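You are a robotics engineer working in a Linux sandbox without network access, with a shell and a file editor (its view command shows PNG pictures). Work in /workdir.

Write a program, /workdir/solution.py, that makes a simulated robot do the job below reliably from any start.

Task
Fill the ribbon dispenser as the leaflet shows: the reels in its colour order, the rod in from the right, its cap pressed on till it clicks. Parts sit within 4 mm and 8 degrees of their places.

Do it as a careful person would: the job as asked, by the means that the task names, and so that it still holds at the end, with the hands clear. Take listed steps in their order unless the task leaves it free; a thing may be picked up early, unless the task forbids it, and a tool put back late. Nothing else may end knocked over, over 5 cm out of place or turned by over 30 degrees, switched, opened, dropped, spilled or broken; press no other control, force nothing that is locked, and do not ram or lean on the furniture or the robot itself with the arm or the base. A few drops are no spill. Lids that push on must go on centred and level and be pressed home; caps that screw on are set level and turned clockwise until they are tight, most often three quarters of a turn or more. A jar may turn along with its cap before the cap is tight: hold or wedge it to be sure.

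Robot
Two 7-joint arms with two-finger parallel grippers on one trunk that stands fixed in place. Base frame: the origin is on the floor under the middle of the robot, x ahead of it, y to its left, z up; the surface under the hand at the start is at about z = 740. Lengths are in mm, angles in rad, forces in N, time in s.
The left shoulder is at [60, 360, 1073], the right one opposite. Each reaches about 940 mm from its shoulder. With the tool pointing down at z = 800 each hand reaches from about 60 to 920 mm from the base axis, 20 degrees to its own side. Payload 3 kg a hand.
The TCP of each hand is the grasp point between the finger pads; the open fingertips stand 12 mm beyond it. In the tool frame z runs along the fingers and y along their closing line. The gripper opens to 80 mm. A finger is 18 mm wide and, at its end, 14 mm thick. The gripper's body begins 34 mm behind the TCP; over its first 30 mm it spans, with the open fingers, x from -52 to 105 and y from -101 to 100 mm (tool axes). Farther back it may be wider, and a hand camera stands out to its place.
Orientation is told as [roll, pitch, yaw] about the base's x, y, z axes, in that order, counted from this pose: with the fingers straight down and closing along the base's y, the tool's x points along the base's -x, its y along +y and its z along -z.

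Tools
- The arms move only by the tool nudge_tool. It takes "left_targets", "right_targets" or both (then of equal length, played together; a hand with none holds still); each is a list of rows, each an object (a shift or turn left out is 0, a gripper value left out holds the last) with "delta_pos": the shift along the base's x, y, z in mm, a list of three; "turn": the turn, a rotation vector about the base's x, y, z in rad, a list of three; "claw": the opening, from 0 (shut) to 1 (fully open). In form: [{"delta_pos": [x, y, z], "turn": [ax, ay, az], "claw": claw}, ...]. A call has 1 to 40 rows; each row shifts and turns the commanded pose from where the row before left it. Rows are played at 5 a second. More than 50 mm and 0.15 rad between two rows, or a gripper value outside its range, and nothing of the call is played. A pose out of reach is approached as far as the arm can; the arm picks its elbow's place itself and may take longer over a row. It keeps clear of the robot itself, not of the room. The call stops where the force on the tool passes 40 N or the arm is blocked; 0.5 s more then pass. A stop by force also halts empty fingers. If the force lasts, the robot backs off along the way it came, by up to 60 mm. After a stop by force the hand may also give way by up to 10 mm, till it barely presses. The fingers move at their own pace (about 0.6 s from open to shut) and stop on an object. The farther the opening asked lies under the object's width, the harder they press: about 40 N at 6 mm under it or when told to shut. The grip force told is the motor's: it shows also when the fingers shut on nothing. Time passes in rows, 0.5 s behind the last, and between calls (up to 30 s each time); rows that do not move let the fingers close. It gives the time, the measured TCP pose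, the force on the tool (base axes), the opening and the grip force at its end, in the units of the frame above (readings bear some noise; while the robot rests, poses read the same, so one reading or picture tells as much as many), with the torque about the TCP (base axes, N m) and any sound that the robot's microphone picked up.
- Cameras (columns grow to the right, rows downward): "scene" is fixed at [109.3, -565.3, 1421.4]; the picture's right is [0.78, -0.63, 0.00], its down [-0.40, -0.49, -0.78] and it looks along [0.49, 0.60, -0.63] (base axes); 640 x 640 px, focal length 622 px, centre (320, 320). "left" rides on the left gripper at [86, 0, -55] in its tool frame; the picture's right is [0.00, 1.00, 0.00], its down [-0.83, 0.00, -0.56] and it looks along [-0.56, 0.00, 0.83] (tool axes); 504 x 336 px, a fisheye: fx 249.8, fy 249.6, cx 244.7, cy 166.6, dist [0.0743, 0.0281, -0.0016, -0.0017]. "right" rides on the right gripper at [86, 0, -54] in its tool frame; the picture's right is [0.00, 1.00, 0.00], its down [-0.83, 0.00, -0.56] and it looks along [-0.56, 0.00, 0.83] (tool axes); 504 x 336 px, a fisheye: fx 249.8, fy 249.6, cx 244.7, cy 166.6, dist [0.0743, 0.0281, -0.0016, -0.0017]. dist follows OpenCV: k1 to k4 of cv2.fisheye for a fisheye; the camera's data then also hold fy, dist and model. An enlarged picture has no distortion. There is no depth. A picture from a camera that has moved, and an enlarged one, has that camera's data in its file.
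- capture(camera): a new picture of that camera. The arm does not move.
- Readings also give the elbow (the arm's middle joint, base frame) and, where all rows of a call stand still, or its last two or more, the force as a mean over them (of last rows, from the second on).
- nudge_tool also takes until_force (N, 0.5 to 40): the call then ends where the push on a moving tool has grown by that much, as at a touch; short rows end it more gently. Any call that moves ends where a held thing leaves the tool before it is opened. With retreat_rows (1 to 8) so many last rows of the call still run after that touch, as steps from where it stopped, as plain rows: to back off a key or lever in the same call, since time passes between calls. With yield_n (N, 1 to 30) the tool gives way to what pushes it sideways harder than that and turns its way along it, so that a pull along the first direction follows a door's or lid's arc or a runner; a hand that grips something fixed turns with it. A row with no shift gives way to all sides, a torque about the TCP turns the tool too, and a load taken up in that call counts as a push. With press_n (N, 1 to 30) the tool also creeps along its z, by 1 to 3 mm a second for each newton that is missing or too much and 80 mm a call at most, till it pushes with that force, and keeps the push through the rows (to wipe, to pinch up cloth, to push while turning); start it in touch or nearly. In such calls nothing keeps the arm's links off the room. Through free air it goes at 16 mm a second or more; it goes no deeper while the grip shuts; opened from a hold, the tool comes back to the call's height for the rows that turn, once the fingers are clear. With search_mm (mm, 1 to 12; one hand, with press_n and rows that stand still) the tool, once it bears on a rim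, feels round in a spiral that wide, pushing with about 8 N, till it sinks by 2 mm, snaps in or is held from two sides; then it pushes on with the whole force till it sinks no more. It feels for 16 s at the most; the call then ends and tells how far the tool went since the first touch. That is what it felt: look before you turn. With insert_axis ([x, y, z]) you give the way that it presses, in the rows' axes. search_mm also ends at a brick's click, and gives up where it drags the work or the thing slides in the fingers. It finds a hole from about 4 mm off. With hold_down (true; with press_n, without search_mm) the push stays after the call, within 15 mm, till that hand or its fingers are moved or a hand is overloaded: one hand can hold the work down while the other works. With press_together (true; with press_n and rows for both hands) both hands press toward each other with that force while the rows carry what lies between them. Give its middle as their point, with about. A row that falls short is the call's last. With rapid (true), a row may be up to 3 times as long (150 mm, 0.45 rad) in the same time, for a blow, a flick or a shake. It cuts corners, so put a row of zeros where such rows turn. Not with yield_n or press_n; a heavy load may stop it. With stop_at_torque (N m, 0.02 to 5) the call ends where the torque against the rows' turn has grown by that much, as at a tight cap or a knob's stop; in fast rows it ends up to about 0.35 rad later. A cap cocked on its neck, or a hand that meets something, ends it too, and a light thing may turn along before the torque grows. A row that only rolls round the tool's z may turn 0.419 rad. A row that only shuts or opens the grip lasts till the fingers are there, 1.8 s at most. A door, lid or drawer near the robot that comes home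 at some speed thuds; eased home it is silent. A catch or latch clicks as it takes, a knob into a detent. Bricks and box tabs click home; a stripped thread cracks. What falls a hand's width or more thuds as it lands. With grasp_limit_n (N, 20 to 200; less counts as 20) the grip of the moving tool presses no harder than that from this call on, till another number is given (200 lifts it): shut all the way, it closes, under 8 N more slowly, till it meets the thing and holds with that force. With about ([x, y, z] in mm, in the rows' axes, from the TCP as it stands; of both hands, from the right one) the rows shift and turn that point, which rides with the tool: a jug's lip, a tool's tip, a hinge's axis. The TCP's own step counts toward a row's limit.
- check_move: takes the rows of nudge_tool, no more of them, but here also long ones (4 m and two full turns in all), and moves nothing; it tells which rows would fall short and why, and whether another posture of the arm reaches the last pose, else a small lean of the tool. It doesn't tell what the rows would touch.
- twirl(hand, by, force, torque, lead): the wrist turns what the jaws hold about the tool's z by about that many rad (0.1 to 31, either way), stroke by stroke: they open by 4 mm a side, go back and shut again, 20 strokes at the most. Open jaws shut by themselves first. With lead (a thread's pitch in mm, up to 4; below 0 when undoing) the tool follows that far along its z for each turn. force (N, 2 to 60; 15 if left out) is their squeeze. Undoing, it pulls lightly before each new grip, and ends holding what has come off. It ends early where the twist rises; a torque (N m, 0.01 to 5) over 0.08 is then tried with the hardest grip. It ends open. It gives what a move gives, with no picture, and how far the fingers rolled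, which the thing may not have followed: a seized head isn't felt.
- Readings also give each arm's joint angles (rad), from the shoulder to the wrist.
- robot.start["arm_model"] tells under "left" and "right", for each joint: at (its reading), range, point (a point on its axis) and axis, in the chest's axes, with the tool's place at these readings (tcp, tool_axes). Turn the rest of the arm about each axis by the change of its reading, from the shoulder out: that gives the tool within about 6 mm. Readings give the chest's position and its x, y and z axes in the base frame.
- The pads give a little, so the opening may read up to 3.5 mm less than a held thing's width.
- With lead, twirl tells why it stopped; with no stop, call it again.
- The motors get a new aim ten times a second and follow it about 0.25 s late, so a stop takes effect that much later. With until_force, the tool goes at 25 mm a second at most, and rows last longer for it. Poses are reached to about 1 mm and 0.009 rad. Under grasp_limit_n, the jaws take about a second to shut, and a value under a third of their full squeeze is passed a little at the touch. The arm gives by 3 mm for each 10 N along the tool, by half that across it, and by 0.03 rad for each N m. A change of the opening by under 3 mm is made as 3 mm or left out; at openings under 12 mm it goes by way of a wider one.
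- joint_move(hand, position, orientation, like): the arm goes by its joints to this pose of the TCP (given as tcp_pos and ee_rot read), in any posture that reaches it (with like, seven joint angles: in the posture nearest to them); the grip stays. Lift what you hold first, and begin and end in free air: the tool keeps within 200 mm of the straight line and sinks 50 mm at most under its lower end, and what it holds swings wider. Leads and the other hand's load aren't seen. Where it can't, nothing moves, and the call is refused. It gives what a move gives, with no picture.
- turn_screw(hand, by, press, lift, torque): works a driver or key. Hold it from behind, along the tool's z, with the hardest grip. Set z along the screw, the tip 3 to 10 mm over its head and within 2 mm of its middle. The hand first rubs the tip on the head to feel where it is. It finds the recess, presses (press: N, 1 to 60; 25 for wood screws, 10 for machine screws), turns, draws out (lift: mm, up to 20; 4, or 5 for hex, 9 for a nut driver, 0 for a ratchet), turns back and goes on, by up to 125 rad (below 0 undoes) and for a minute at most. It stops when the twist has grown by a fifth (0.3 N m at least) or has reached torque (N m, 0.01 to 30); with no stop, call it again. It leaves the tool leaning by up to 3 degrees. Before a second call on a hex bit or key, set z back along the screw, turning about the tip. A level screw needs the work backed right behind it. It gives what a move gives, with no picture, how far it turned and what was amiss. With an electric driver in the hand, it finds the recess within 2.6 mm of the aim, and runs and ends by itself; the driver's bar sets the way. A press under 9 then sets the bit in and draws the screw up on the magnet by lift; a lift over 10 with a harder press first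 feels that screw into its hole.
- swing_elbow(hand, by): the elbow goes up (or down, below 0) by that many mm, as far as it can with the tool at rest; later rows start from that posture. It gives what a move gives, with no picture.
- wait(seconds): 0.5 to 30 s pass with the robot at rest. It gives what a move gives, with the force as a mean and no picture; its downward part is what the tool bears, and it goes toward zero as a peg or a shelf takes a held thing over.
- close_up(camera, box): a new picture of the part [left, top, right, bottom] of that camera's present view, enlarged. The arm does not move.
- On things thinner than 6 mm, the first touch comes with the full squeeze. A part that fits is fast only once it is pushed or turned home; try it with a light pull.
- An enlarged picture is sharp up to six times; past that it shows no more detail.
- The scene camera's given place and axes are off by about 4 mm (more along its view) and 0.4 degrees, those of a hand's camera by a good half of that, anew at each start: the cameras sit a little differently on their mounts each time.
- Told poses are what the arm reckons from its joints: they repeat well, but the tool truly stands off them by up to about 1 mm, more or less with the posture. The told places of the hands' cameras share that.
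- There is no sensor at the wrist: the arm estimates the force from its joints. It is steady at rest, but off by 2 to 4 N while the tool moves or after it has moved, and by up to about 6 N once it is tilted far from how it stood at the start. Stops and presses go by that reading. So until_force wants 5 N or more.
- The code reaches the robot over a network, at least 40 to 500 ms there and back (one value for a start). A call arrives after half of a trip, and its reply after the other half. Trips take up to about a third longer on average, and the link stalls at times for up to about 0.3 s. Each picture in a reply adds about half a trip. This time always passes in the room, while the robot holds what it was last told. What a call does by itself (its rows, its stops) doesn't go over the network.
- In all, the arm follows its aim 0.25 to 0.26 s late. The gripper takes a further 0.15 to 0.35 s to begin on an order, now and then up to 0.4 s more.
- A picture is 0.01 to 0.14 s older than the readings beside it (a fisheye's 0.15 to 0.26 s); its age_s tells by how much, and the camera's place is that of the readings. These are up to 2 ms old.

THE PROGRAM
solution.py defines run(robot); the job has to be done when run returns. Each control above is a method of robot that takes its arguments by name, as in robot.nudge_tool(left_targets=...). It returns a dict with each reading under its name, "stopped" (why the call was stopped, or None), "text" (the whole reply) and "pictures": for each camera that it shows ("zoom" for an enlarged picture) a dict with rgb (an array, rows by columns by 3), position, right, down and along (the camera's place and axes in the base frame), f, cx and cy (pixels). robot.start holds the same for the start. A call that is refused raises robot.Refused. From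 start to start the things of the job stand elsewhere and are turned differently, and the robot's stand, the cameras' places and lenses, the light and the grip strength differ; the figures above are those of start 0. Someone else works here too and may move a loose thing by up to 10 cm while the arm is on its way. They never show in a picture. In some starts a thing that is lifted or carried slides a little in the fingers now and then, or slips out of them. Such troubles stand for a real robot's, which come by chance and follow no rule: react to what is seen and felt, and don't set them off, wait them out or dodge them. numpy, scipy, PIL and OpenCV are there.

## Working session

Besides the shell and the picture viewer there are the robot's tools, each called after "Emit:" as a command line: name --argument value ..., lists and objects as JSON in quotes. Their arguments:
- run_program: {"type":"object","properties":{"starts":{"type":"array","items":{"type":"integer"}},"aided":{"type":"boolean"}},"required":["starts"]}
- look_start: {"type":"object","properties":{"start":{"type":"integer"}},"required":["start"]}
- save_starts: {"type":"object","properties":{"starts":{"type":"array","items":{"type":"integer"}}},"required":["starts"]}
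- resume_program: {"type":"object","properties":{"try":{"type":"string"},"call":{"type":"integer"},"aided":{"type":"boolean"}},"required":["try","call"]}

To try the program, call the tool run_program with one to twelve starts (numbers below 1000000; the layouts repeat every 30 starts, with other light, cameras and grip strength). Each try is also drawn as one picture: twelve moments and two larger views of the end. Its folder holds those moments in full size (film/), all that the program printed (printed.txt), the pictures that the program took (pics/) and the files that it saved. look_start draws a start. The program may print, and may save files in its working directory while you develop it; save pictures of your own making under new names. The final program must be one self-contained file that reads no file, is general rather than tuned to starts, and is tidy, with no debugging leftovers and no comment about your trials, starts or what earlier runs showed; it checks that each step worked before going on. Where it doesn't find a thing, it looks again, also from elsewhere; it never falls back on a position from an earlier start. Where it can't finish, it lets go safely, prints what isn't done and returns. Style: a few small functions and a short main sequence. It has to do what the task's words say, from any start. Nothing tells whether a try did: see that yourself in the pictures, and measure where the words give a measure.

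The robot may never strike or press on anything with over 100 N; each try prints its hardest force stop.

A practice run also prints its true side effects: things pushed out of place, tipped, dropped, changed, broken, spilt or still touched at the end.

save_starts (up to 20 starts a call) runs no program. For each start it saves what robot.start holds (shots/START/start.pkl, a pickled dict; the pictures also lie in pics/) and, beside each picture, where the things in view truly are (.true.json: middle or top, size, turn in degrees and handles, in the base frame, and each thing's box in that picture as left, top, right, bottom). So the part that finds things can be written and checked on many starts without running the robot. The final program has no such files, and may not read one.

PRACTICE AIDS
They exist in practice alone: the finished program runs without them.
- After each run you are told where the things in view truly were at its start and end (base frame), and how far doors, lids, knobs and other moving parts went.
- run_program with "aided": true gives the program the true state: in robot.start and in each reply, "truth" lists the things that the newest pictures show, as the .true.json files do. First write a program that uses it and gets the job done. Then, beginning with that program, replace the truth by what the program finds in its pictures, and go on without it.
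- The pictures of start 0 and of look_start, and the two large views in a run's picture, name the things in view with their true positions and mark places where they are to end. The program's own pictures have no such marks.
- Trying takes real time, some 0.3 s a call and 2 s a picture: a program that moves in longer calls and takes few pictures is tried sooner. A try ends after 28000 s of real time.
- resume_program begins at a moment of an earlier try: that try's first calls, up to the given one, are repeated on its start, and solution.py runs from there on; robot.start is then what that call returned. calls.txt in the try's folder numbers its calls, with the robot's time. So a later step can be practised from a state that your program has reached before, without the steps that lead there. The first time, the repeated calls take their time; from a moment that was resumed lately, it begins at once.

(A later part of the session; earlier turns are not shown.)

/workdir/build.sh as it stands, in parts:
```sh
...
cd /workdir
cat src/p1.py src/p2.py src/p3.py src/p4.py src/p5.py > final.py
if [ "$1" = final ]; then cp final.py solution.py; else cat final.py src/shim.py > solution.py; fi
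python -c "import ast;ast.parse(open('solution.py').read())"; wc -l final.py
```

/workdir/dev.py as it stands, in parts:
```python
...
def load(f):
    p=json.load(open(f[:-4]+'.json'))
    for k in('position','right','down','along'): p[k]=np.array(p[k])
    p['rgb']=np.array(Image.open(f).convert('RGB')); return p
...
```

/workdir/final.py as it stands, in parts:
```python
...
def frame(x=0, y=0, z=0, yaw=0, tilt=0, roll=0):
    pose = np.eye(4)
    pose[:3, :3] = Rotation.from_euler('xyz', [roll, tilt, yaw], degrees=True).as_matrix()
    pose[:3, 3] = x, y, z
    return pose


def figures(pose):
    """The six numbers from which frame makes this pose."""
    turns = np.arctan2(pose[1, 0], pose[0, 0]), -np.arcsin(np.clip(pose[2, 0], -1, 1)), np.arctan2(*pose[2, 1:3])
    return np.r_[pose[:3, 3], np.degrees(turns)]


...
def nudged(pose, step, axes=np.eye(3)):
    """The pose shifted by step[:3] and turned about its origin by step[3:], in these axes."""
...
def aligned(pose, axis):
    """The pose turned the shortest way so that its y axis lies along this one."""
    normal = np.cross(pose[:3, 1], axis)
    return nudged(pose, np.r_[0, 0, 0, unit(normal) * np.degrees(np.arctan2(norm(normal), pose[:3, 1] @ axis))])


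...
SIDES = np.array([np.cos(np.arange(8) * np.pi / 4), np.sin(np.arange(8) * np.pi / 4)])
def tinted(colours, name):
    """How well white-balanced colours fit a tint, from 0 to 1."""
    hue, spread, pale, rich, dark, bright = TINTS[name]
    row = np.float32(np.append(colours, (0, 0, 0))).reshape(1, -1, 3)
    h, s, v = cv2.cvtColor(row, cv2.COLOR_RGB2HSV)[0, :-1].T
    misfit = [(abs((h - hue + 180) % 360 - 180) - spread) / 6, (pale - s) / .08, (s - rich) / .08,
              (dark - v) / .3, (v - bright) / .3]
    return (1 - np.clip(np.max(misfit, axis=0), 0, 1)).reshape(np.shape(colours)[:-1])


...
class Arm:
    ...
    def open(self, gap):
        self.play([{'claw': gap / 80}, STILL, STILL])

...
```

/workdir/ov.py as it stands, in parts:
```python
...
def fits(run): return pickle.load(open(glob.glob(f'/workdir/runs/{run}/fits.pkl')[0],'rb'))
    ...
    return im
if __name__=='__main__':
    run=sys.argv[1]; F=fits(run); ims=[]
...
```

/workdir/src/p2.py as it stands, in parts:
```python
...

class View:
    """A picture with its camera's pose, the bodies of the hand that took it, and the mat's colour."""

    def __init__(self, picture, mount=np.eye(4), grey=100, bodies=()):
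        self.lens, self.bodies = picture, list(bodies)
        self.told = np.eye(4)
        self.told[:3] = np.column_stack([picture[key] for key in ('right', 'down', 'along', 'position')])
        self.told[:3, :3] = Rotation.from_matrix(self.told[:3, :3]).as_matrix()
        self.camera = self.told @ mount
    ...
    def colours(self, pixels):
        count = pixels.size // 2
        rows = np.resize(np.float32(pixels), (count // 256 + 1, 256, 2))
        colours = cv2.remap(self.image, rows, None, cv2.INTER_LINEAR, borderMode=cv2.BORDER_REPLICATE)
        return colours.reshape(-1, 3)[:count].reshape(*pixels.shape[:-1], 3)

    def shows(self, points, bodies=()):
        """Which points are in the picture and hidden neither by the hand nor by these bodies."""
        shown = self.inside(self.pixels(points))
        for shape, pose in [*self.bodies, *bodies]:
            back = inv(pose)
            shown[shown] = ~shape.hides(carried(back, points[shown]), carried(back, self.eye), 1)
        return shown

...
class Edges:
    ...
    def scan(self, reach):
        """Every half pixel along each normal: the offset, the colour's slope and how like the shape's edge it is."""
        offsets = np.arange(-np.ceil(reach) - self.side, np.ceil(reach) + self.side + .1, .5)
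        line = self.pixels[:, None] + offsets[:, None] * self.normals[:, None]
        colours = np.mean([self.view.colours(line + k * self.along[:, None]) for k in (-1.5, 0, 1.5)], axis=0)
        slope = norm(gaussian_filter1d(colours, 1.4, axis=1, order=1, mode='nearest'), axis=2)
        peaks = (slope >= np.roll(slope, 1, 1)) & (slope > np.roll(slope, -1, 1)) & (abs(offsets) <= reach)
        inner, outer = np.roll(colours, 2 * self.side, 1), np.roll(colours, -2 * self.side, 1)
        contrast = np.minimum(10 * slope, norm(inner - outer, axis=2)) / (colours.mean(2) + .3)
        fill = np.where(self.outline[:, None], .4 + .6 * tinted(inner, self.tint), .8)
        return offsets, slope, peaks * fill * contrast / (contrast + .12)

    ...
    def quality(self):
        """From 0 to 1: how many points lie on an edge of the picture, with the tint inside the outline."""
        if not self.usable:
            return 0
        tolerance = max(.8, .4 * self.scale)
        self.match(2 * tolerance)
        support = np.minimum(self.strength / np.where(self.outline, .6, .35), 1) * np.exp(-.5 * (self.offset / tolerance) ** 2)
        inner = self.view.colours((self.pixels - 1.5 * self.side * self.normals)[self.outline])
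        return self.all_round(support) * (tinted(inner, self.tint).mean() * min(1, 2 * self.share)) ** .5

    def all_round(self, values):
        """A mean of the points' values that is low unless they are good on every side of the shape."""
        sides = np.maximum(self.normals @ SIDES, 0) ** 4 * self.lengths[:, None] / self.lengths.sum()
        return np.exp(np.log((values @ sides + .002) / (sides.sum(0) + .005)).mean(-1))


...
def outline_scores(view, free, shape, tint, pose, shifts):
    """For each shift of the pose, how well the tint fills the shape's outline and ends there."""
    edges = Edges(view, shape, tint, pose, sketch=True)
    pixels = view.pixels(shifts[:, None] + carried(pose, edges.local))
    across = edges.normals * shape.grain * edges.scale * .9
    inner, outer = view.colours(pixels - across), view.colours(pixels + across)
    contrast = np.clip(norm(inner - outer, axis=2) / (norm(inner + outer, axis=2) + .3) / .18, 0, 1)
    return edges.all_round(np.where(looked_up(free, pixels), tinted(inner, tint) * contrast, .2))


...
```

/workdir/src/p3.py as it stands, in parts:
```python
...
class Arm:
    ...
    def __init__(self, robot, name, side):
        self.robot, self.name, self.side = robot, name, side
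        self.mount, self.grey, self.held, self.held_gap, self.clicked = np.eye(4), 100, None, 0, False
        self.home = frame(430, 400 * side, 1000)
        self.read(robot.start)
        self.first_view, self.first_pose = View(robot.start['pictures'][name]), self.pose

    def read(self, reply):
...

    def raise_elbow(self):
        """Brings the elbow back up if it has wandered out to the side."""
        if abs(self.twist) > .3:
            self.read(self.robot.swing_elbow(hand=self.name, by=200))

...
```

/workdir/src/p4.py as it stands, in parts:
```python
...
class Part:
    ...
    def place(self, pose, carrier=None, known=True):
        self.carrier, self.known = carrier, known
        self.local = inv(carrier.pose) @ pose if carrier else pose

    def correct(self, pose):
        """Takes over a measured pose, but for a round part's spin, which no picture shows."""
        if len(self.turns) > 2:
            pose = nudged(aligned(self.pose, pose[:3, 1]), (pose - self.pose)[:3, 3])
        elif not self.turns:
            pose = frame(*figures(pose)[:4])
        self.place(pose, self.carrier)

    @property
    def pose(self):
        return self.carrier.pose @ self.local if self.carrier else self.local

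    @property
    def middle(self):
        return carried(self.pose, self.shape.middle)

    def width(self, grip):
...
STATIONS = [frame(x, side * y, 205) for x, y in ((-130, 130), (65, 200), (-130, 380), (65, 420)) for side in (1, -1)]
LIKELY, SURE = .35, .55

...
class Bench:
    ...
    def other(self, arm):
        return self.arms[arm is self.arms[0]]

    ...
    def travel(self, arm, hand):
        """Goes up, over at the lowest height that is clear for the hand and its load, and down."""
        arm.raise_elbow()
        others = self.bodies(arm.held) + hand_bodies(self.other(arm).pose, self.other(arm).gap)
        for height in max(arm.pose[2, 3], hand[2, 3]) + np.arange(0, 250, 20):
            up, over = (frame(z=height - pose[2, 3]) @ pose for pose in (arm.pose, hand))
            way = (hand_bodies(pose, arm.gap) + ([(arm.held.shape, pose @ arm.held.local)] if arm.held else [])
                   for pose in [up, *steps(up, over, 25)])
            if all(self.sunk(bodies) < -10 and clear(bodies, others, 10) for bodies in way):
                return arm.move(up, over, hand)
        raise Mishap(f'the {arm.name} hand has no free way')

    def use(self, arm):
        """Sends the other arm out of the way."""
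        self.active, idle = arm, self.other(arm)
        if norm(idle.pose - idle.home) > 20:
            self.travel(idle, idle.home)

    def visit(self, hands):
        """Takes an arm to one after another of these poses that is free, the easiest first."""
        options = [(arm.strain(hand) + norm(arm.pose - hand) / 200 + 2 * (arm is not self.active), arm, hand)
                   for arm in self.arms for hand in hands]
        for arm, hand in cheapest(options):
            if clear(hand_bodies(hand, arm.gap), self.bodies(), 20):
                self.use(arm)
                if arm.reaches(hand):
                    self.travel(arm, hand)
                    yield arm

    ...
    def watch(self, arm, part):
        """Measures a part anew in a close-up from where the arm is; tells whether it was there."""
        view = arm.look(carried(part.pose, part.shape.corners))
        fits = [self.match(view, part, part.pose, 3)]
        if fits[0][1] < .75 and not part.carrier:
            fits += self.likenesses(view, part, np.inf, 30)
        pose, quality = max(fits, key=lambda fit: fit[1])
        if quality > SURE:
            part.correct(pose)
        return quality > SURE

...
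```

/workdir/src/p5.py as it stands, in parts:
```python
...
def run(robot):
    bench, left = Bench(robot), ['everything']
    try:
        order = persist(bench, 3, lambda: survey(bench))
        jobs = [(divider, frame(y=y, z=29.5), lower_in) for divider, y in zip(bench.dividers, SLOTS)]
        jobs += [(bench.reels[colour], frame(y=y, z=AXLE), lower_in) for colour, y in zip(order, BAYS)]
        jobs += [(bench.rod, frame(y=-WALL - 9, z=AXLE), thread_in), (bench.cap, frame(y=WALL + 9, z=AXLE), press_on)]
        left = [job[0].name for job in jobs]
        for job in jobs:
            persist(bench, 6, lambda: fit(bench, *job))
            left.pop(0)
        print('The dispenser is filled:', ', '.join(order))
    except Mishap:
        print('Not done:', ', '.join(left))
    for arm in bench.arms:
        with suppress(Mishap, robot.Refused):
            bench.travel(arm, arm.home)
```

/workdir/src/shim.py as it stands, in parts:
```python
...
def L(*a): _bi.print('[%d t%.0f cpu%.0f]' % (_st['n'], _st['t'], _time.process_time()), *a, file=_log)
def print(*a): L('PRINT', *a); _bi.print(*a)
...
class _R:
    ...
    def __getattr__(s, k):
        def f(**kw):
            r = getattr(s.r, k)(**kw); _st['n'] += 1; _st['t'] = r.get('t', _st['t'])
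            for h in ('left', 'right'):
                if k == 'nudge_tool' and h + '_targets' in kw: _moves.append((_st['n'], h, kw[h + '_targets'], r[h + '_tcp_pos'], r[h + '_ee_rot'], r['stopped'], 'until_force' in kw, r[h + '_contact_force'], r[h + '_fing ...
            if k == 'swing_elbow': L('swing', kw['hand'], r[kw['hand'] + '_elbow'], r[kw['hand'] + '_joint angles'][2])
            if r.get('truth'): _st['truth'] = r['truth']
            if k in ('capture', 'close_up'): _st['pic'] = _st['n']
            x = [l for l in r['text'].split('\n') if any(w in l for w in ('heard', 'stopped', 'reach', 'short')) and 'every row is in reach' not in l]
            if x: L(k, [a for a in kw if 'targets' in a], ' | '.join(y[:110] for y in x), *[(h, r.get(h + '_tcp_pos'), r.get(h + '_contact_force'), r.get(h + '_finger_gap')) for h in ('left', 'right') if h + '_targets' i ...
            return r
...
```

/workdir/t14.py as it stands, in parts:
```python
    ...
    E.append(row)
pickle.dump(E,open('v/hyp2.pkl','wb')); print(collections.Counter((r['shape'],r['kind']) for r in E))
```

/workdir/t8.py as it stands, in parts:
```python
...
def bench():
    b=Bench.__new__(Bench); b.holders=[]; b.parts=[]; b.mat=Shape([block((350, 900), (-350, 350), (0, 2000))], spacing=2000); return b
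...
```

```bash
cd /workdir && cat > t15.py <<'E'
from ov import *
E=pickle.load(open('v/hyp2.pkl','rb'))
def allround(r,values):
    sides=np.maximum(r['normals']@SIDES,0)**4*r['lengths'][:,None]/r['lengths'].sum()
    return np.exp(np.log((values@sides+.002)/(sides.sum(0)+.005)).mean(-1))
def Q(r,tol=.4,a=.6,b=.35,pw=.5,sh=.5):
    s,o=r[tol]; sup=np.minimum(s/np.where(r['outline'],a,b),1)*np.exp(-.5*o**2)
    return allround(r,sup)*tinted(r['inner'],r['tint']).mean()**pw*min(1,2*r['share'])**sh
def show(name,fn,shapes=('CAP','DIVIDER','REEL','ROD','BOX')):
    s=name.ljust(34)
    for sh in shapes:
        R=np.array([fn(r) for r in E if r['shape']==sh and r['kind']=='right']); W=np.array([fn(r) for r in E if r['shape']==sh and r['kind']=='wrong'])
        s+=' | %s R %.2f %.2f %.2f W %.2f %.2f'%(sh[:3],R.min(),np.percentile(R,10),np.median(R),np.percentile(W,95),W.max())
    print(s)
if __name__=='__main__':
  for kw in ({},dict(tol=.25),dict(tol=.15),dict(a=.45,b=.3),dict(tol=.25,a=.45,b=.3),dict(tol=.25,a=.35,b=.25),dict(tol=.15,a=.35,b=.25),dict(tol=.25,a=.45,b=.3,pw=.2),dict(tol=.15,a=.35,b=.25,pw=.2)):
    show(str(list(kw.items())).replace("'",'').replace('(','').replace(')','').replace(', ',' '),lambda r:Q(r,**kw))
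  for kind in('right','wrong'):
    C=[r for r in E if r['shape']=='CAP' and r['kind']==kind and (kind=='right' or Q(r)>.5)]
    print(kind,'tint',np.sort([tinted(r['inner'],'black').mean() for r in C]).round(2)[::2])
    print(kind,'darker',np.sort([np.median(r['inner3'].mean(1)/r['outer3'].mean(1)) for r in C]).round(2)[::2])
E
python t15.py
```

```text
[]                                 | CAP R 0.50 0.60 0.80 W 0.58 0.68 | DIV R 0.85 0.88 0.93 W 0.61 0.67 | REE R 0.66 0.75 0.87 W 0.49 0.54 | ROD R 0.53 0.59 0.75 W 0.54 0.56 | BOX R 0.76 0.85 0.89 W 0.58 0.62
[tol 0.25]                         | CAP R 0.49 0.59 0.80 W 0.52 0.65 | DIV R 0.81 0.84 0.91 W 0.57 0.61 | REE R 0.60 0.66 0.79 W 0.41 0.44 | ROD R 0.53 0.59 0.75 W 0.54 0.56 | BOX R 0.76 0.85 0.89 W 0.58 0.62
[tol 0.15]                         | CAP R 0.47 0.56 0.77 W 0.43 0.56 | DIV R 0.75 0.81 0.89 W 0.52 0.56 | REE R 0.43 0.50 0.65 W 0.30 0.32 | ROD R 0.53 0.59 0.75 W 0.54 0.56 | BOX R 0.76 0.85 0.89 W 0.58 0.62
[a 0.45 b 0.3]                     | CAP R 0.54 0.64 0.82 W 0.66 0.76 | DIV R 0.86 0.90 0.93 W 0.63 0.70 | REE R 0.72 0.78 0.87 W 0.53 0.58 | ROD R 0.56 0.60 0.76 W 0.55 0.58 | BOX R 0.77 0.85 0.89 W 0.61 0.63
[tol 0.25 a 0.45 b 0.3]            | CAP R 0.53 0.62 0.81 W 0.58 0.73 | DIV R 0.82 0.86 0.92 W 0.59 0.63 | REE R 0.62 0.69 0.80 W 0.45 0.48 | ROD R 0.56 0.60 0.76 W 0.55 0.58 | BOX R 0.77 0.85 0.89 W 0.61 0.63
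[tol 0.25 a 0.35 b 0.25]           | CAP R 0.57 0.65 0.82 W 0.64 0.80 | DIV R 0.83 0.86 0.93 W 0.60 0.65 | REE R 0.64 0.70 0.80 W 0.49 0.51 | ROD R 0.57 0.61 0.76 W 0.56 0.59 | BOX R 0.77 0.85 0.89 W 0.63 0.63
[tol 0.15 a 0.35 b 0.25]           | CAP R 0.52 0.63 0.79 W 0.53 0.69 | DIV R 0.76 0.83 0.91 W 0.54 0.58 | REE R 0.43 0.54 0.67 W 0.37 0.38 | ROD R 0.57 0.61 0.76 W 0.56 0.59 | BOX R 0.77 0.85 0.89 W 0.63 0.63
[tol 0.25 a 0.45 b 0.3 pw 0.2]     | CAP R 0.71 0.77 0.86 W 0.61 0.73 | DIV R 0.82 0.86 0.92 W 0.63 0.67 | REE R 0.64 0.70 0.81 W 0.48 0.49 | ROD R 0.63 0.68 0.78 W 0.59 0.60 | BOX R 0.77 0.85 0.89 W 0.63 0.64
[tol 0.15 a 0.35 b 0.25 pw 0.2]    | CAP R 0.60 0.77 0.85 W 0.55 0.69 | DIV R 0.76 0.83 0.91 W 0.59 0.64 | REE R 0.43 0.54 0.68 W 0.39 0.40 | ROD R 0.65 0.69 0.78 W 0.61 0.61 | BOX R 0.77 0.85 0.90 W 0.65 0.67
right tint [0.39 0.43 0.49 0.53 0.56 0.57 0.6  0.64 0.66 0.71 0.74 0.78 0.84 0.9  0.92 0.94 0.98 0.99 1.   1.   1.   1.   1.  ]
right darker [0.38 0.39 0.44 0.44 0.45 0.47 0.49 0.51 0.52 0.52 0.53 0.55 0.55 0.58 0.6  0.6  0.62 0.65 0.65 0.65 0.66 0.68 0.73]
wrong tint [0.53 0.65 0.66 0.74 0.75 0.76 0.78 0.8  0.81 0.81 0.85 0.85 0.86 0.88 0.89 0.89 0.89 0.92 0.93 0.96 0.96 0.96 0.97 0.98 0.98 0.98 0.99 0.99 0.99 0.99 0.99 0.99 1.   1.   1.   1.   1.   1.   1.
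 1.   1.   1.   1.   1.   1.   1.   1.   1.   1.   1.   1.   1.  ]
wrong darker [0.39 0.41 0.43 0.44 0.46 0.5  0.5  0.51 0.51 0.52 0.53 0.54 0.55 0.56 0.57 0.58 0.59 0.61 0.63 0.67 0.69 0.76 0.78 0.82 0.88 0.88 0.89 0.89 0.91 0.91 0.91 0.91 0.92 0.92 0.92 0.93 0.93 0.93 0.94
 0.95 0.95 0.95 0.95 0.96 0.96 0.97 0.97 0.97 0.98 0.98 0.98 1.  ]
```

```bash
cd /workdir && cat > t16.py <<'E'
from t15 import *
def Q2(r,tol=.4,a=.6,b=.35,hi=.95,w=.25,k='3'):
    s,o=r[tol]; sup=np.minimum(s/np.where(r['outline'],a,b),1)*np.exp(-.5*o**2)
    t=np.clip((hi-r['inner'+k].mean(1)/r['outer'+k].mean(1))/w,0,1)
    return allround(r,sup)*t.mean()**.5*min(1,2*r['share'])**.5
for kw in ({},dict(k=''),dict(hi=1,w=.25),dict(hi=1,w=.25,k=''),dict(hi=1,w=.2,k=''),dict(hi=1,w=.2,k='',tol=.25),dict(hi=1,w=.2,k='',tol=.25,a=.5,b=.3)):
    show(str(kw),lambda r:Q2(r,**kw),['CAP'])
    print('   off-cap wrong',np.sort([Q2(r,**kw) for r in E if r['shape']=='CAP' and r['kind']=='wrong' and r['run']=='015_start12' and r['n']>120])[-3:])
E
python t16.py
```

```text
{}                                 | CAP R 0.73 0.77 0.86 W 0.62 0.73
   off-cap wrong [0.52 0.53 0.53]
{'k': ''}                          | CAP R 0.75 0.78 0.87 W 0.57 0.72
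   off-cap wrong [0.52 0.52 0.54]
{'hi': 1, 'w': 0.25}               | CAP R 0.75 0.81 0.86 W 0.62 0.73
   off-cap wrong [0.53 0.54 0.56]
{'hi': 1, 'w': 0.25, 'k': ''}      | CAP R 0.77 0.80 0.88 W 0.59 0.72
   off-cap wrong [0.53 0.54 0.56]
{'hi': 1, 'w': 0.2, 'k': ''}       | CAP R 0.78 0.81 0.88 W 0.59 0.72
   off-cap wrong [0.54 0.55 0.57]
{'hi': 1, 'w': 0.2, 'k': '', 'tol': 0.25} | CAP R 0.74 0.80 0.86 W 0.52 0.65
   off-cap wrong [0.48 0.48 0.49]
{'hi': 1, 'w': 0.2, 'k': '', 'tol': 0.25, 'a': 0.5, 'b': 0.3} | CAP R 0.75 0.83 0.89 W 0.56 0.69
   off-cap wrong [0.51 0.52 0.52]
```

```bash
cd /workdir && cat > t16.py <<'E'
from t15 import *
print([(r['run'][4:],r['n'],round(Q(r),2),round(r['share'],2),round(tinted(r['inner'],'wood').mean(),2)) for r in E if r['shape']=='ROD' and r['kind']=='right' and Q(r)<.66])
print([(r['run'][4:],r['n'],round(Q(r),2),round(r['share'],2)) for r in E if r['shape'] in('ROD','DIVIDER') and r['kind']=='wrong' and Q(r)>.55])
E
python t16.py | sed 's/np.float64//g;s/np.float32//g'; grep -B2 -A8 "rod has moved" runs/015_start4/log.txt | head -14 | cut -c1-180;  grep -B4 -A1 -E "MISHAP in take" runs/015_start1/log.txt | cut -c1-180
```

```text
[('start2', 486, (0.6), (0.41), (0.63)), ('start2', 488, (0.58), (0.41), (0.6)), ('start2', 490, (0.6), (0.4), (0.63)), ('start2', 492, (0.6), (0.4), (0.63)), ('start2', 494, (0.58), (0.41), (0.6)), ('start2', 496, (0.59), (0.4), (0.63)), ('start2', 498, (0.58), (0.41), (0.6)), ('start2', 500, (0.59), (0.4), (0.63)), ('start2', 502, (0.6), (0.41), (0.63)), ('start1', 547, (0.61), (0.45), (0.64)), ('start21', 524, (0.62), (0.35), (0.67)), ('start4', 514, (0.65), (0.4), (0.67)), ('start4', 532, (0.53), (0.31), (0.66)), ('start4', 561, (0.59), (0.31), (0.87)), ('start9', 487, (0.58), (0.32), (0.72))]
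[('start0', 143, (0.56), (0.88)), ('start21', 68, (0.57), (1.0)), ('start21', 74, (0.61), (1.0)), ('start21', 74, (0.61), (1.0)), ('start4', 71, (0.59), (0.88)), ('start4', 71, (0.57), (0.79)), ('start4', 76, (0.67), (0.8)), ('start4', 76, (0.64), (1.0)), ('start4', 76, (0.63), (0.76)), ('start9', 126, (0.61), (0.9)), ('start9', 84, (0.56), (1.0)), ('start9', 422, (0.56), (0.77))]
[528 t857 cpu57]   grip [ 0.4  9.5 -0.8 90.5 59.5  0.5] gap 21.2
[532 t866 cpu57] watch right FAIL pic 532 rod wood q 0.53 at [562.4 -55.2 781.4   0.1   0.1   2.8] moved 2.9 err [-0.8  0.8  4.4] (y-74.0 t90)
[532 t866 cpu57] MISHAP in take the rod has moved
[532 t866 cpu57] MISHAP in fit the rod has moved
[532 t866 cpu57] PRINT Mishap: the rod has moved
[533 t869 cpu58] swing left [299.0, 264.0, 1272.8] 2.808
[533 t869 cpu58] swing_elbow [] left hand out of reach, approached as far as the arm can: row 1
[535 t875 cpu58] hold pic 535 cap black q 0.88 at [621.4 219.2 779.2 -90.4  -0.1  90. ] moved 2.9 err [-0.6  0.2  1.2] (y169.0 t1)
[535 t875 cpu58]   grip [-0.5  7.   0.6 90.8 59.5  0.5] gap 21.2
[537 t881 cpu58] nudge_tool ['left_targets'] stopped in row 16 (left hand): the force on the tool changed by as much as was asked; the commanded pose now l ('left', [619.4, 221.1, 
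[537 t881 cpu58]   feel left 6.1 [-0.   0.6  6.1] F [ 2.3  1.3 -0.2]
[537 t881 cpu58] release [619.4 221.1 765.1   0.3 -30.5  -0.5] F [ 2.3  1.3 -0.2]
[539 t884 cpu58] locate cap
[338 t676 cpu44] watch right ok pic 338 reel blue q 0.92 at [642.  -84.8 758.6 -43.2  -0.1  89.9] moved 0.4 err [-0.  -0.8  0.6] (y57.0 t0)
[339 t678 cpu44]   aim [ 0.   0.  -0.4] [ 0.   0.1 -0.1]
[340 t682 cpu44]   feel left 0.0 [ 0.3 -0.8  1.5] F [-1.2 -0.1  4.1]
[344 t688 cpu44]   aim [ 0.1 -0.1  0.9] [-0.3 -0.5  0.5]
[346 t693 cpu44] MISHAP in take the fingers missed the blue reel
[346 t693 cpu44] MISHAP in fit the fingers missed the blue reel
--
[520 t1000 cpu55] swing left [223.9, 335.9, 1355.0] 0.864
[520 t1000 cpu55] swing_elbow [] left hand out of reach, approached as far as the arm can: row 1
[522 t1005 cpu55] PLAN cap right hand [466.   95.5 761.3  -0.5   0.   -0. ] to [480.  100.  761.5  -0.   -0.    0. ] regrasp
[525 t1012 cpu56] watch right ok pic 525 cap black q 0.71 0.80 0.46 0.43 at [466.   96.2 758.1   0.    0.   90. ] moved 2.8 err [ 0.  -0.8  1.1] (y-112.0 t0)
[525 t1012 cpu56] MISHAP in take the cap has moved
[525 t1012 cpu56] MISHAP in fit the cap has moved
```

```bash
cd /workdir && python - <<'E'
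import pickle,numpy as np,glob
np.set_printoptions(precision=2,suppress=True,linewidth=200)
M=pickle.load(open('/workdir/runs/015_start1/moves.pkl','rb'))
for m in M:
    if 337<=m[0]<=346: print(m[0],len(m[2]),m[2][0].get('claw'),m[3],m[5],m[7],m[8])
for s in (4,1):
    M=pickle.load(open(f'/workdir/runs/015_start{s}/moves.pkl','rb')); last=0
    for m in M:
        if m[1]=='left' and abs(m[10][2]-last)>.35: last=m[10][2]; print(s,m[0],m[3],np.degrees(m[4]).round(),np.array(m[10]))
E
sed -n '/^\[33[5-9] /,/^\[356 /p' runs/015_start1/log.txt | grep -E "PLAN|took|watch" | cut -c1-170; grep -h -B3 -A12 "slipped" runs/015_start{1,12}/log.txt | grep -v -E "aim|MISHAP" | cut -c1-200 | head -36
```

```text
337 3 0.9020999999999999 [641.1, -84.5, 825.6] None [-0.6, 1.5, 1.5] 71.7
339 3 None [641.3, -85.5, 824.7] None [-0.6, 1.5, 1.7] 71.7
340 13 None [641.6, -86.3, 766.6] None [-1.2, -0.1, 4.1] 71.7
341 3 None [641.4, -85.6, 766.3] None [-1.2, -1.0, 5.8] 71.7
342 3 None [641.7, -85.7, 766.1] None [-1.1, -0.5, 7.9] 71.7
343 3 None [641.4, -85.4, 766.2] None [0.3, -0.6, 7.9] 71.7
344 3 None [641.4, -85.6, 766.0] None [0.5, 0.6, 9.5] 71.7
345 4 0 [641.3, -85.6, 762.9] None [-0.5, -1.0, 5.2] 0.0
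346 3 0.9020999999999999 [641.5, -85.7, 762.9] None [-1.1, 0.7, 0.4] 72.3
4 9 [581.2, 25.0, 887.9] [0. 0. 0.] [ 0.23  0.48  0.36  1.95 -0.24  0.76  0.74]
4 26 [570.8, 68.1, 887.9] [-0. 10. 69.] [0.48 0.37 0.01 2.09 0.27 0.68 1.49]
4 171 [560.6, 11.6, 857.2] [ 0. -0. -1.] [ 0.24  0.52  0.38  1.99 -0.3   0.69  0.8 ]
4 185 [434.7, 179.0, 851.8] [-0.  0. -0.] [0.45 0.07 0.   2.68 0.01 0.39 0.44]
4 201 [430.3, 426.3, 999.7] [0. 0. 0.] [ 0.18 -0.46 -0.36  2.71 -0.21  0.88 -0.01]
4 266 [436.4, 112.8, 797.1] [   1.   61. -119.] [ 0.28  0.69  0.65  2.19 -1.3   1.55 -0.24]
4 274 [466.1, 118.4, 886.6] [ 0. -0.  0.] [ 0.33  0.1   0.2   2.49 -0.05  0.54  0.58]
4 276 [430.0, 426.4, 999.3] [-0.  0. -0.] [ 0.05 -0.44 -0.23  2.71 -0.13  0.87 -0.08]
4 303 [534.2, 285.3, 825.9] [  0. -28. -30.] [ 1.02  0.41 -0.74  2.45  1.92  0.35 -2.  ]
4 325 [544.0, 319.6, 886.3] [0. 0. 0.] [ 0.2   0.14 -0.11  2.44  0.03  0.56  0.06]
4 413 [620.4, 302.4, 865.5] [  0.   0. -30.] [-0.15  0.37  0.25  2.17 -0.17  0.62 -0.3 ]
4 436 [429.6, 426.0, 1000.1] [ 0. -0. -0.] [-0.08 -0.44 -0.1   2.72 -0.06  0.86 -0.13]
4 453 [421.3, -2.2, 873.9] [ -0. -30.   0.] [-1.19 -0.43  2.03  2.55 -0.44  0.07  1.38]
4 526 [561.3, 140.6, 842.6] [-0. 61. 90.] [-2.29 -0.61  2.42  2.21  1.7   1.36  0.53]
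1 3 [420.5, 200.0, 1000.2] [  0. -10.  -0.] [ 0.02 -0.48  0.45  2.77  0.2   0.67  0.29]
1 19 [598.3, 74.4, 892.3] [  0. -20.   1.] [ 0.43  0.35  0.04  2.19 -0.56  0.33  0.98]
1 28 [626.9, 33.3, 884.5] [  0.  10. -70.] [ 0.2   0.65  0.41  1.65 -0.41  1.06 -0.43]
1 31 [428.9, 473.8, 1000.4] [ 0.  0. -0.] [-0.2  -0.4  -0.1   2.68 -0.05  0.86 -0.26]
1 187 [612.1, 36.3, 864.7] [ 0.  1. -2.] [ 0.3   0.56  0.25  1.85 -0.19  0.77  0.63]
1 190 [430.4, 474.4, 1000.5] [-0.  0.  0.] [-0.16 -0.39 -0.14  2.68 -0.07  0.86 -0.24]
1 244 [579.3, 246.3, 797.2] [ 0. 52. 27.] [-0.17  0.86  0.28  1.59  0.22  1.51  0.46]
1 248 [566.7, 239.5, 826.2] [   0.  -28. -135.] [-0.81  0.78  0.95  2.09 -0.3   0.91 -2.04]
1 258 [563.7, 243.7, 796.2] [ 1. 62. 30.] [ 0.37  0.98 -0.44  1.48  0.75  1.86  0.19]
1 292 [548.3, 421.4, 825.5] [  0. -28. -15.] [-0.08  0.33  0.07  2.38  1.91  0.12 -2.16]
1 302 [565.2, 317.3, 796.9] [  1.  62. -29.] [ 0.58  1.04 -0.49  1.42  0.02  1.79 -0.45]
1 324 [614.3, 78.2, 870.7] [-0. -0. -1.] [ 0.59  0.49 -0.13  1.94  0.09  0.71  0.39]
1 334 [429.6, 474.8, 1000.5] [ 0. -0.  0.] [ 0.19 -0.45 -0.5   2.68 -0.27  0.88 -0.09]
1 405 [680.5, 359.7, 825.1] [  0. -28.  -1.] [ 0.    0.55  0.04  2.23  0.22 -0.13 -0.21]
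1 443 [430.2, 474.4, 1000.4] [-0. -0. -0.] [ 0.14 -0.44 -0.45  2.68 -0.24  0.87 -0.12]
1 462 [472.5, 49.7, 872.4] [  0. -30.  -1.] [-0.33  0.36  0.95  2.42 -1.57  0.55  1.94]
1 521 [429.8, 474.6, 999.5] [-0.  0.  0.] [-0.11 -0.4  -0.19  2.67 -0.09  0.87 -0.23]
1 529 [466.1, 96.0, 825.9] [  0. -29.  17.] [-1.45 -0.55  2.14  2.59 -0.34 -0.01  1.44]
[335 t669 cpu44] PLAN blue reel right hand [641.3 -85.2 765.3  45.6 -28.    0. ] to [623.2 -85.6 777.  -60.   62.    0. ] regrasp
[338 t676 cpu44] watch right ok pic 338 reel blue q 0.92 at [642.  -84.8 758.6 -43.2  -0.1  89.9] moved 0.4 err [-0.  -0.8  0.6] (y57.0 t0)
[347 t693 cpu44] watch right FAIL pic 347 reel blue q 0.00 at [638.6 -83.4 758.1 -45.5  -3.8  92.8] moved 4.4 err [ 60.6 -49.4   0.1] (y51.0 t0)
[351 t699 cpu44] watch right FAIL pic 351 reel blue q 0.00 at [642.5 -82.8 760.6 -44.3  -4.   89.5] moved 3.9 err [ 64.5 -48.8   2.6] (y51.0 t0)
[355 t704 cpu44] watch right FAIL pic 355 reel blue q 0.00 at [641.6 -82.5 760.9 -44.3  -0.5  91.7] moved 3.1 err [ 63.6 -48.5   2.9] (y51.0 t0)
[243 t488 cpu40] took yellow reel gap 55.0 [679.9 266.8 765.4  -0.3 -28.2   0.1]
[244 t492 cpu40] nudge_tool ['left_targets'] stopped in row 18 (left hand): the held thing left the tool; the commanded pose is now the measured one ('left', [579.3, 246.3, 797.2], [-0.3, 1.5, -3.9], 
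[244 t492 cpu40] PRINT Mishap: the yellow reel slipped from the fingers
[244 t492 cpu40] locate yellow reel
[245 t492 cpu41] search pic 245 reel yellow q 0.88 0.21 0.20 0.20 at [566.3 239.4 760.1   0.    0.8  89.8] moved 2.5 err [0.3 0.4 2.1] (y-89.0 t0)
[246 t492 cpu41] watch left ok pic 246 reel yellow q 0.88 at [566.4 239.5 759.5  -0.   -0.4  90.5] moved 1.3 err [0.4 0.5 1.5] (y-89.0 t0)
[247 t492 cpu41] PLAN yellow reel left hand [ 567.1  240.2  766.  -135.   -28.    -0. ] to [565.6 243.2 777.   30.   62.    0. ] regrasp
[250 t505 cpu41] watch left ok pic 250 reel yellow q 0.91 at [566.2 239.9 758.7 135.7  -0.1  90.1] moved 1.2 err [0.2 0.9 0.7] (y-89.0 t0)
[254 t513 cpu41]   feel left 0.0 [-0.  -0.2  0. ] F [-0.8  0.4 -1.3]
[256 t517 cpu41] took yellow reel gap 55.0 [ 566.9  240.5  765.3 -135.1  -27.8    0.4]
[257 t519 cpu41] swing left [308.0, 340.9, 1284.1] 0.089
[257 t519 cpu41] swing_elbow [] left hand out of reach, approached as far as the arm can: row 1
[259 t528 cpu42] hold pic 259 reel yellow q 0.81 at [557.5 240.4 796.2 -59.7  -0.9   0.1] moved 1.1 err [0.5 0.4 1.2] (y120.0 t90)
--
[367 t656 cpu49] swing right [333.1, -327.0, 1250.0] 0.307
[367 t656 cpu49] swing_elbow [] right hand out of reach, approached as far as the arm can: row 1
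[368 t660 cpu49] nudge_tool ['right_targets'] stopped in row 14 (right hand): the held thing left the tool; the commanded pose is now the measured one ('right', [655.3, -202.0, 816.8], [-0.3, -0.2, 1.
[368 t660 cpu49] PRINT Mishap: the blue reel slipped from the fingers
[368 t660 cpu49] locate blue reel
[369 t660 cpu49] search pic 369 reel blue q 0.91 0.25 0.21 0.20 at [ 649.7 -203.7  758.6   -0.1    0.5   90.4] moved 1.3 err [-0.3 -1.7  0.6] (y-123.0 t0)
[370 t660 cpu49] watch right ok pic 370 reel blue q 0.93 at [ 649.9 -203.4  759.1    6.3    0.2   90.1] moved 0.7 err [-0.1 -1.4  1.1] (y-123.0 t0)
[371 t660 cpu49] PLAN blue reel right hand [ 649.1 -202.9  765.6  -30.1  -28.    -0. ] to [ 623.2 -205.6  777.   -60.    62.     0. ] regrasp
[372 t662 cpu49] swing right [295.2, -236.0, 1263.1] -0.41
[372 t662 cpu49] swing_elbow [] right hand out of reach, approached as far as the arm can: row 1
[375 t668 cpu49] watch right ok pic 375 reel blue q 0.90 at [ 649.2 -203.2  758.8 -120.6    0.    90.1] moved 0.9 err [-0.8 -1.2  0.8] (y-123.0 t0)
[378 t674 cpu49]   feel left 0.0 [0.1 0.  0. ] F [1.1 1.3 0.5]
[380 t677 cpu49] took blue reel gap 55.1 [ 648.3 -202.6  765.3  -30.8  -27.9    0.5]
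[381 t679 cpu49] swing right [289.9, -228.2, 1263.9] -0.417
```

```bash
cd /workdir && cat > ed.py <<'E'
def sub(path, old, new, count=1):
    s=open(path).read()
    assert s.count(old)>=1, (path, old)
    open(path,'w').write(s.replace(old,new,count))
def cut(path, start, end, new):
    s=open(path).read(); a=s.index(start); b=s.index(end,a) if end else len(s)
    open(path,'w').write(s[:a]+new+s[b:])
E
python - <<'E'
from ed import *
sub('src/p2.py', '''class View:''', '''def filled(inner, outer, name):
    """How well the colours just inside an outline fit a tint; glossy black shows best against those outside."""
    if name == 'black':
        return np.clip((1 - inner.mean(-1) / (outer.mean(-1) + .01)) / .25, 0, 1)
    return tinted(inner, name)


class View:''')
sub('src/p2.py', ".4 + .6 * tinted(inner, self.tint), .8)", ".4 + .6 * filled(inner, outer, self.tint), .8)")
sub('src/p2.py', "tolerance = max(.8, .4 * self.scale)", "tolerance = max(.8, .3 * self.scale)")
sub('src/p2.py', """        inner = self.view.colours((self.pixels - 1.5 * self.side * self.normals)[self.outline])
        return self.all_round(support) * (tinted(inner, self.tint).mean() * min(1, 2 * self.share)) ** .5
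""", """        inner, outer = (self.view.colours((self.pixels + k * self.side * self.normals)[self.outline]) for k in (-1.5, 1.5))
        return self.all_round(support) * (filled(inner, outer, self.tint).mean() * min(1, 3 * self.share)) ** .5
""")
sub('src/p2.py', "tinted(inner, tint) * contrast, .2))", "filled(inner, outer, tint) * contrast, .2))")
cut('src/p3.py', '    def raise_elbow', '    def aim', '''    def untwist(self):
        """Brings the elbow, which wanders out to the side with time, back over the shoulder. Only for the home pose."""
        self.read(self.robot.joint_move(hand=self.name, position=self.home[:3, 3].tolist(), orientation=[0, 0, 0],
                                        like=[0, 0, 0, 2.3, 0, .9, 0]))

''')
sub('src/p3.py', "frame(430, 400 * side, 1000)", "frame(520, 400 * side, 1020)")
sub('src/p4.py', "        arm.raise_elbow()\n", "")
cut('src/p4.py', '    def use(self', '    def visit', '''    def park(self, arm):
        if norm(arm.pose - arm.home) > 20:
            self.travel(arm, arm.home)
        if abs(arm.twist) > .35:
            arm.untwist()

    def use(self, arm):
        """Sends the other arm out of the way."""
        self.active = arm
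        self.park(self.other(arm))
        if abs(arm.twist) > .7:
            self.park(arm)

''')
cut('src/p4.py', '    def correct(self', '    @property', '''    def correct(self, pose):
        """Takes over a measured pose, but for the turns that no picture shows."""
        if not self.turns:
            return self.place(frame(*figures(pose)[:4]))
        pose = min((pose @ turn for turn in self.turns), key=lambda turned: norm(turned - self.pose))
        if len(self.turns) > 2:
            pose = nudged(aligned(self.pose, pose[:3, 1]), (pose - self.pose)[:3, 3])
        self.place(pose, self.carrier)

''')
sub('src/p4.py', "        if fits[0][1] < .75 and not part.carrier:", "        if (fits[0][1] < .75 or part is self.cap) and not part.carrier:")
sub('src/p4.py', "LIKELY, SURE = .35, .55", "LIKELY, SURE = .33, .57")
sub('src/p5.py', "            bench.travel(arm, arm.home)\n", "            bench.park(arm)\n")
sub('src/shim.py', "if k == 'swing_elbow': L('swing', kw['hand'], r[kw['hand'] + '_elbow'], r[kw['hand'] + '_joint angles'][2])", "if k == 'joint_move': L('untwist', kw['hand'], [m[10] for m in _moves if m[1] == kw['hand']][-1], r[kw['hand'] + '_joint angles'], r['stopped'])")
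E
./build.sh; python t12.py CAP '015*' | cut -d' ' -f2,3,7,9,11,12 | paste - - - - -
```

```text
1109 final.py
0 94 0.80 0.66 0 0	0 484 0.92 0.85 0 0	0 498 0.94 0.86 0 0	0 504 0.97 0.86 0 0	1 97 0.92 0.84 0 0
1 525 0.95 0.87 0 0	1 526 0.95 0.87 0 0	1 531 0.97 0.85 0 0	10 101 0.81 0.74 0 0	10 104 0.88 0.80 0 0
10 105 0.88 0.79 0 0	10 108 0.83 0.77 0 0	10 111 0.87 0.78 0 0	10 112 0.88 0.75 0 0	10 518 0.95 0.78 0 0
12 104 0.95 0.80 25 25	12 107 0.57 0.69 157 25	12 108 0.53 0.69 158 25	12 111 0.88 0.62 25 25	12 114 0.55 0.66 158 25
12 115 0.00 0.61 94 25	12 118 0.87 0.78 24 25	12 121 0.84 0.59 23 25	12 124 0.00 0.13 90 25	12 127 0.00 0.09 91 25
12 130 0.00 0.33 94 25	12 543 0.00 0.05 88 25	12 546 0.00 0.10 86 25	12 550 0.00 0.15 95 25	12 553 0.00 0.12 106 25
12 554 0.00 0.08 102 25	12 557 0.00 0.15 91 25	12 560 0.00 0.07 102 25	12 566 0.00 0.28 87 25	12 567 0.00 0.41 92 25
12 570 0.00 0.18 87 25	12 571 0.00 0.34 172 25	12 572 0.00 0.33 94 25	12 573 0.00 0.33 87 25	21 102 0.92 0.86 0 0
21 499 0.88 0.84 0 0	21 500 0.88 0.84 0 0	21 505 0.96 0.82 0 0	4 115 0.89 0.80 0 0	4 520 0.96 0.82 0 0
4 540 0.95 0.79 0 0	4 546 0.98 0.81 0 0	9 99 0.87 0.76 0 0	9 474 0.96 0.83 0 0	
```

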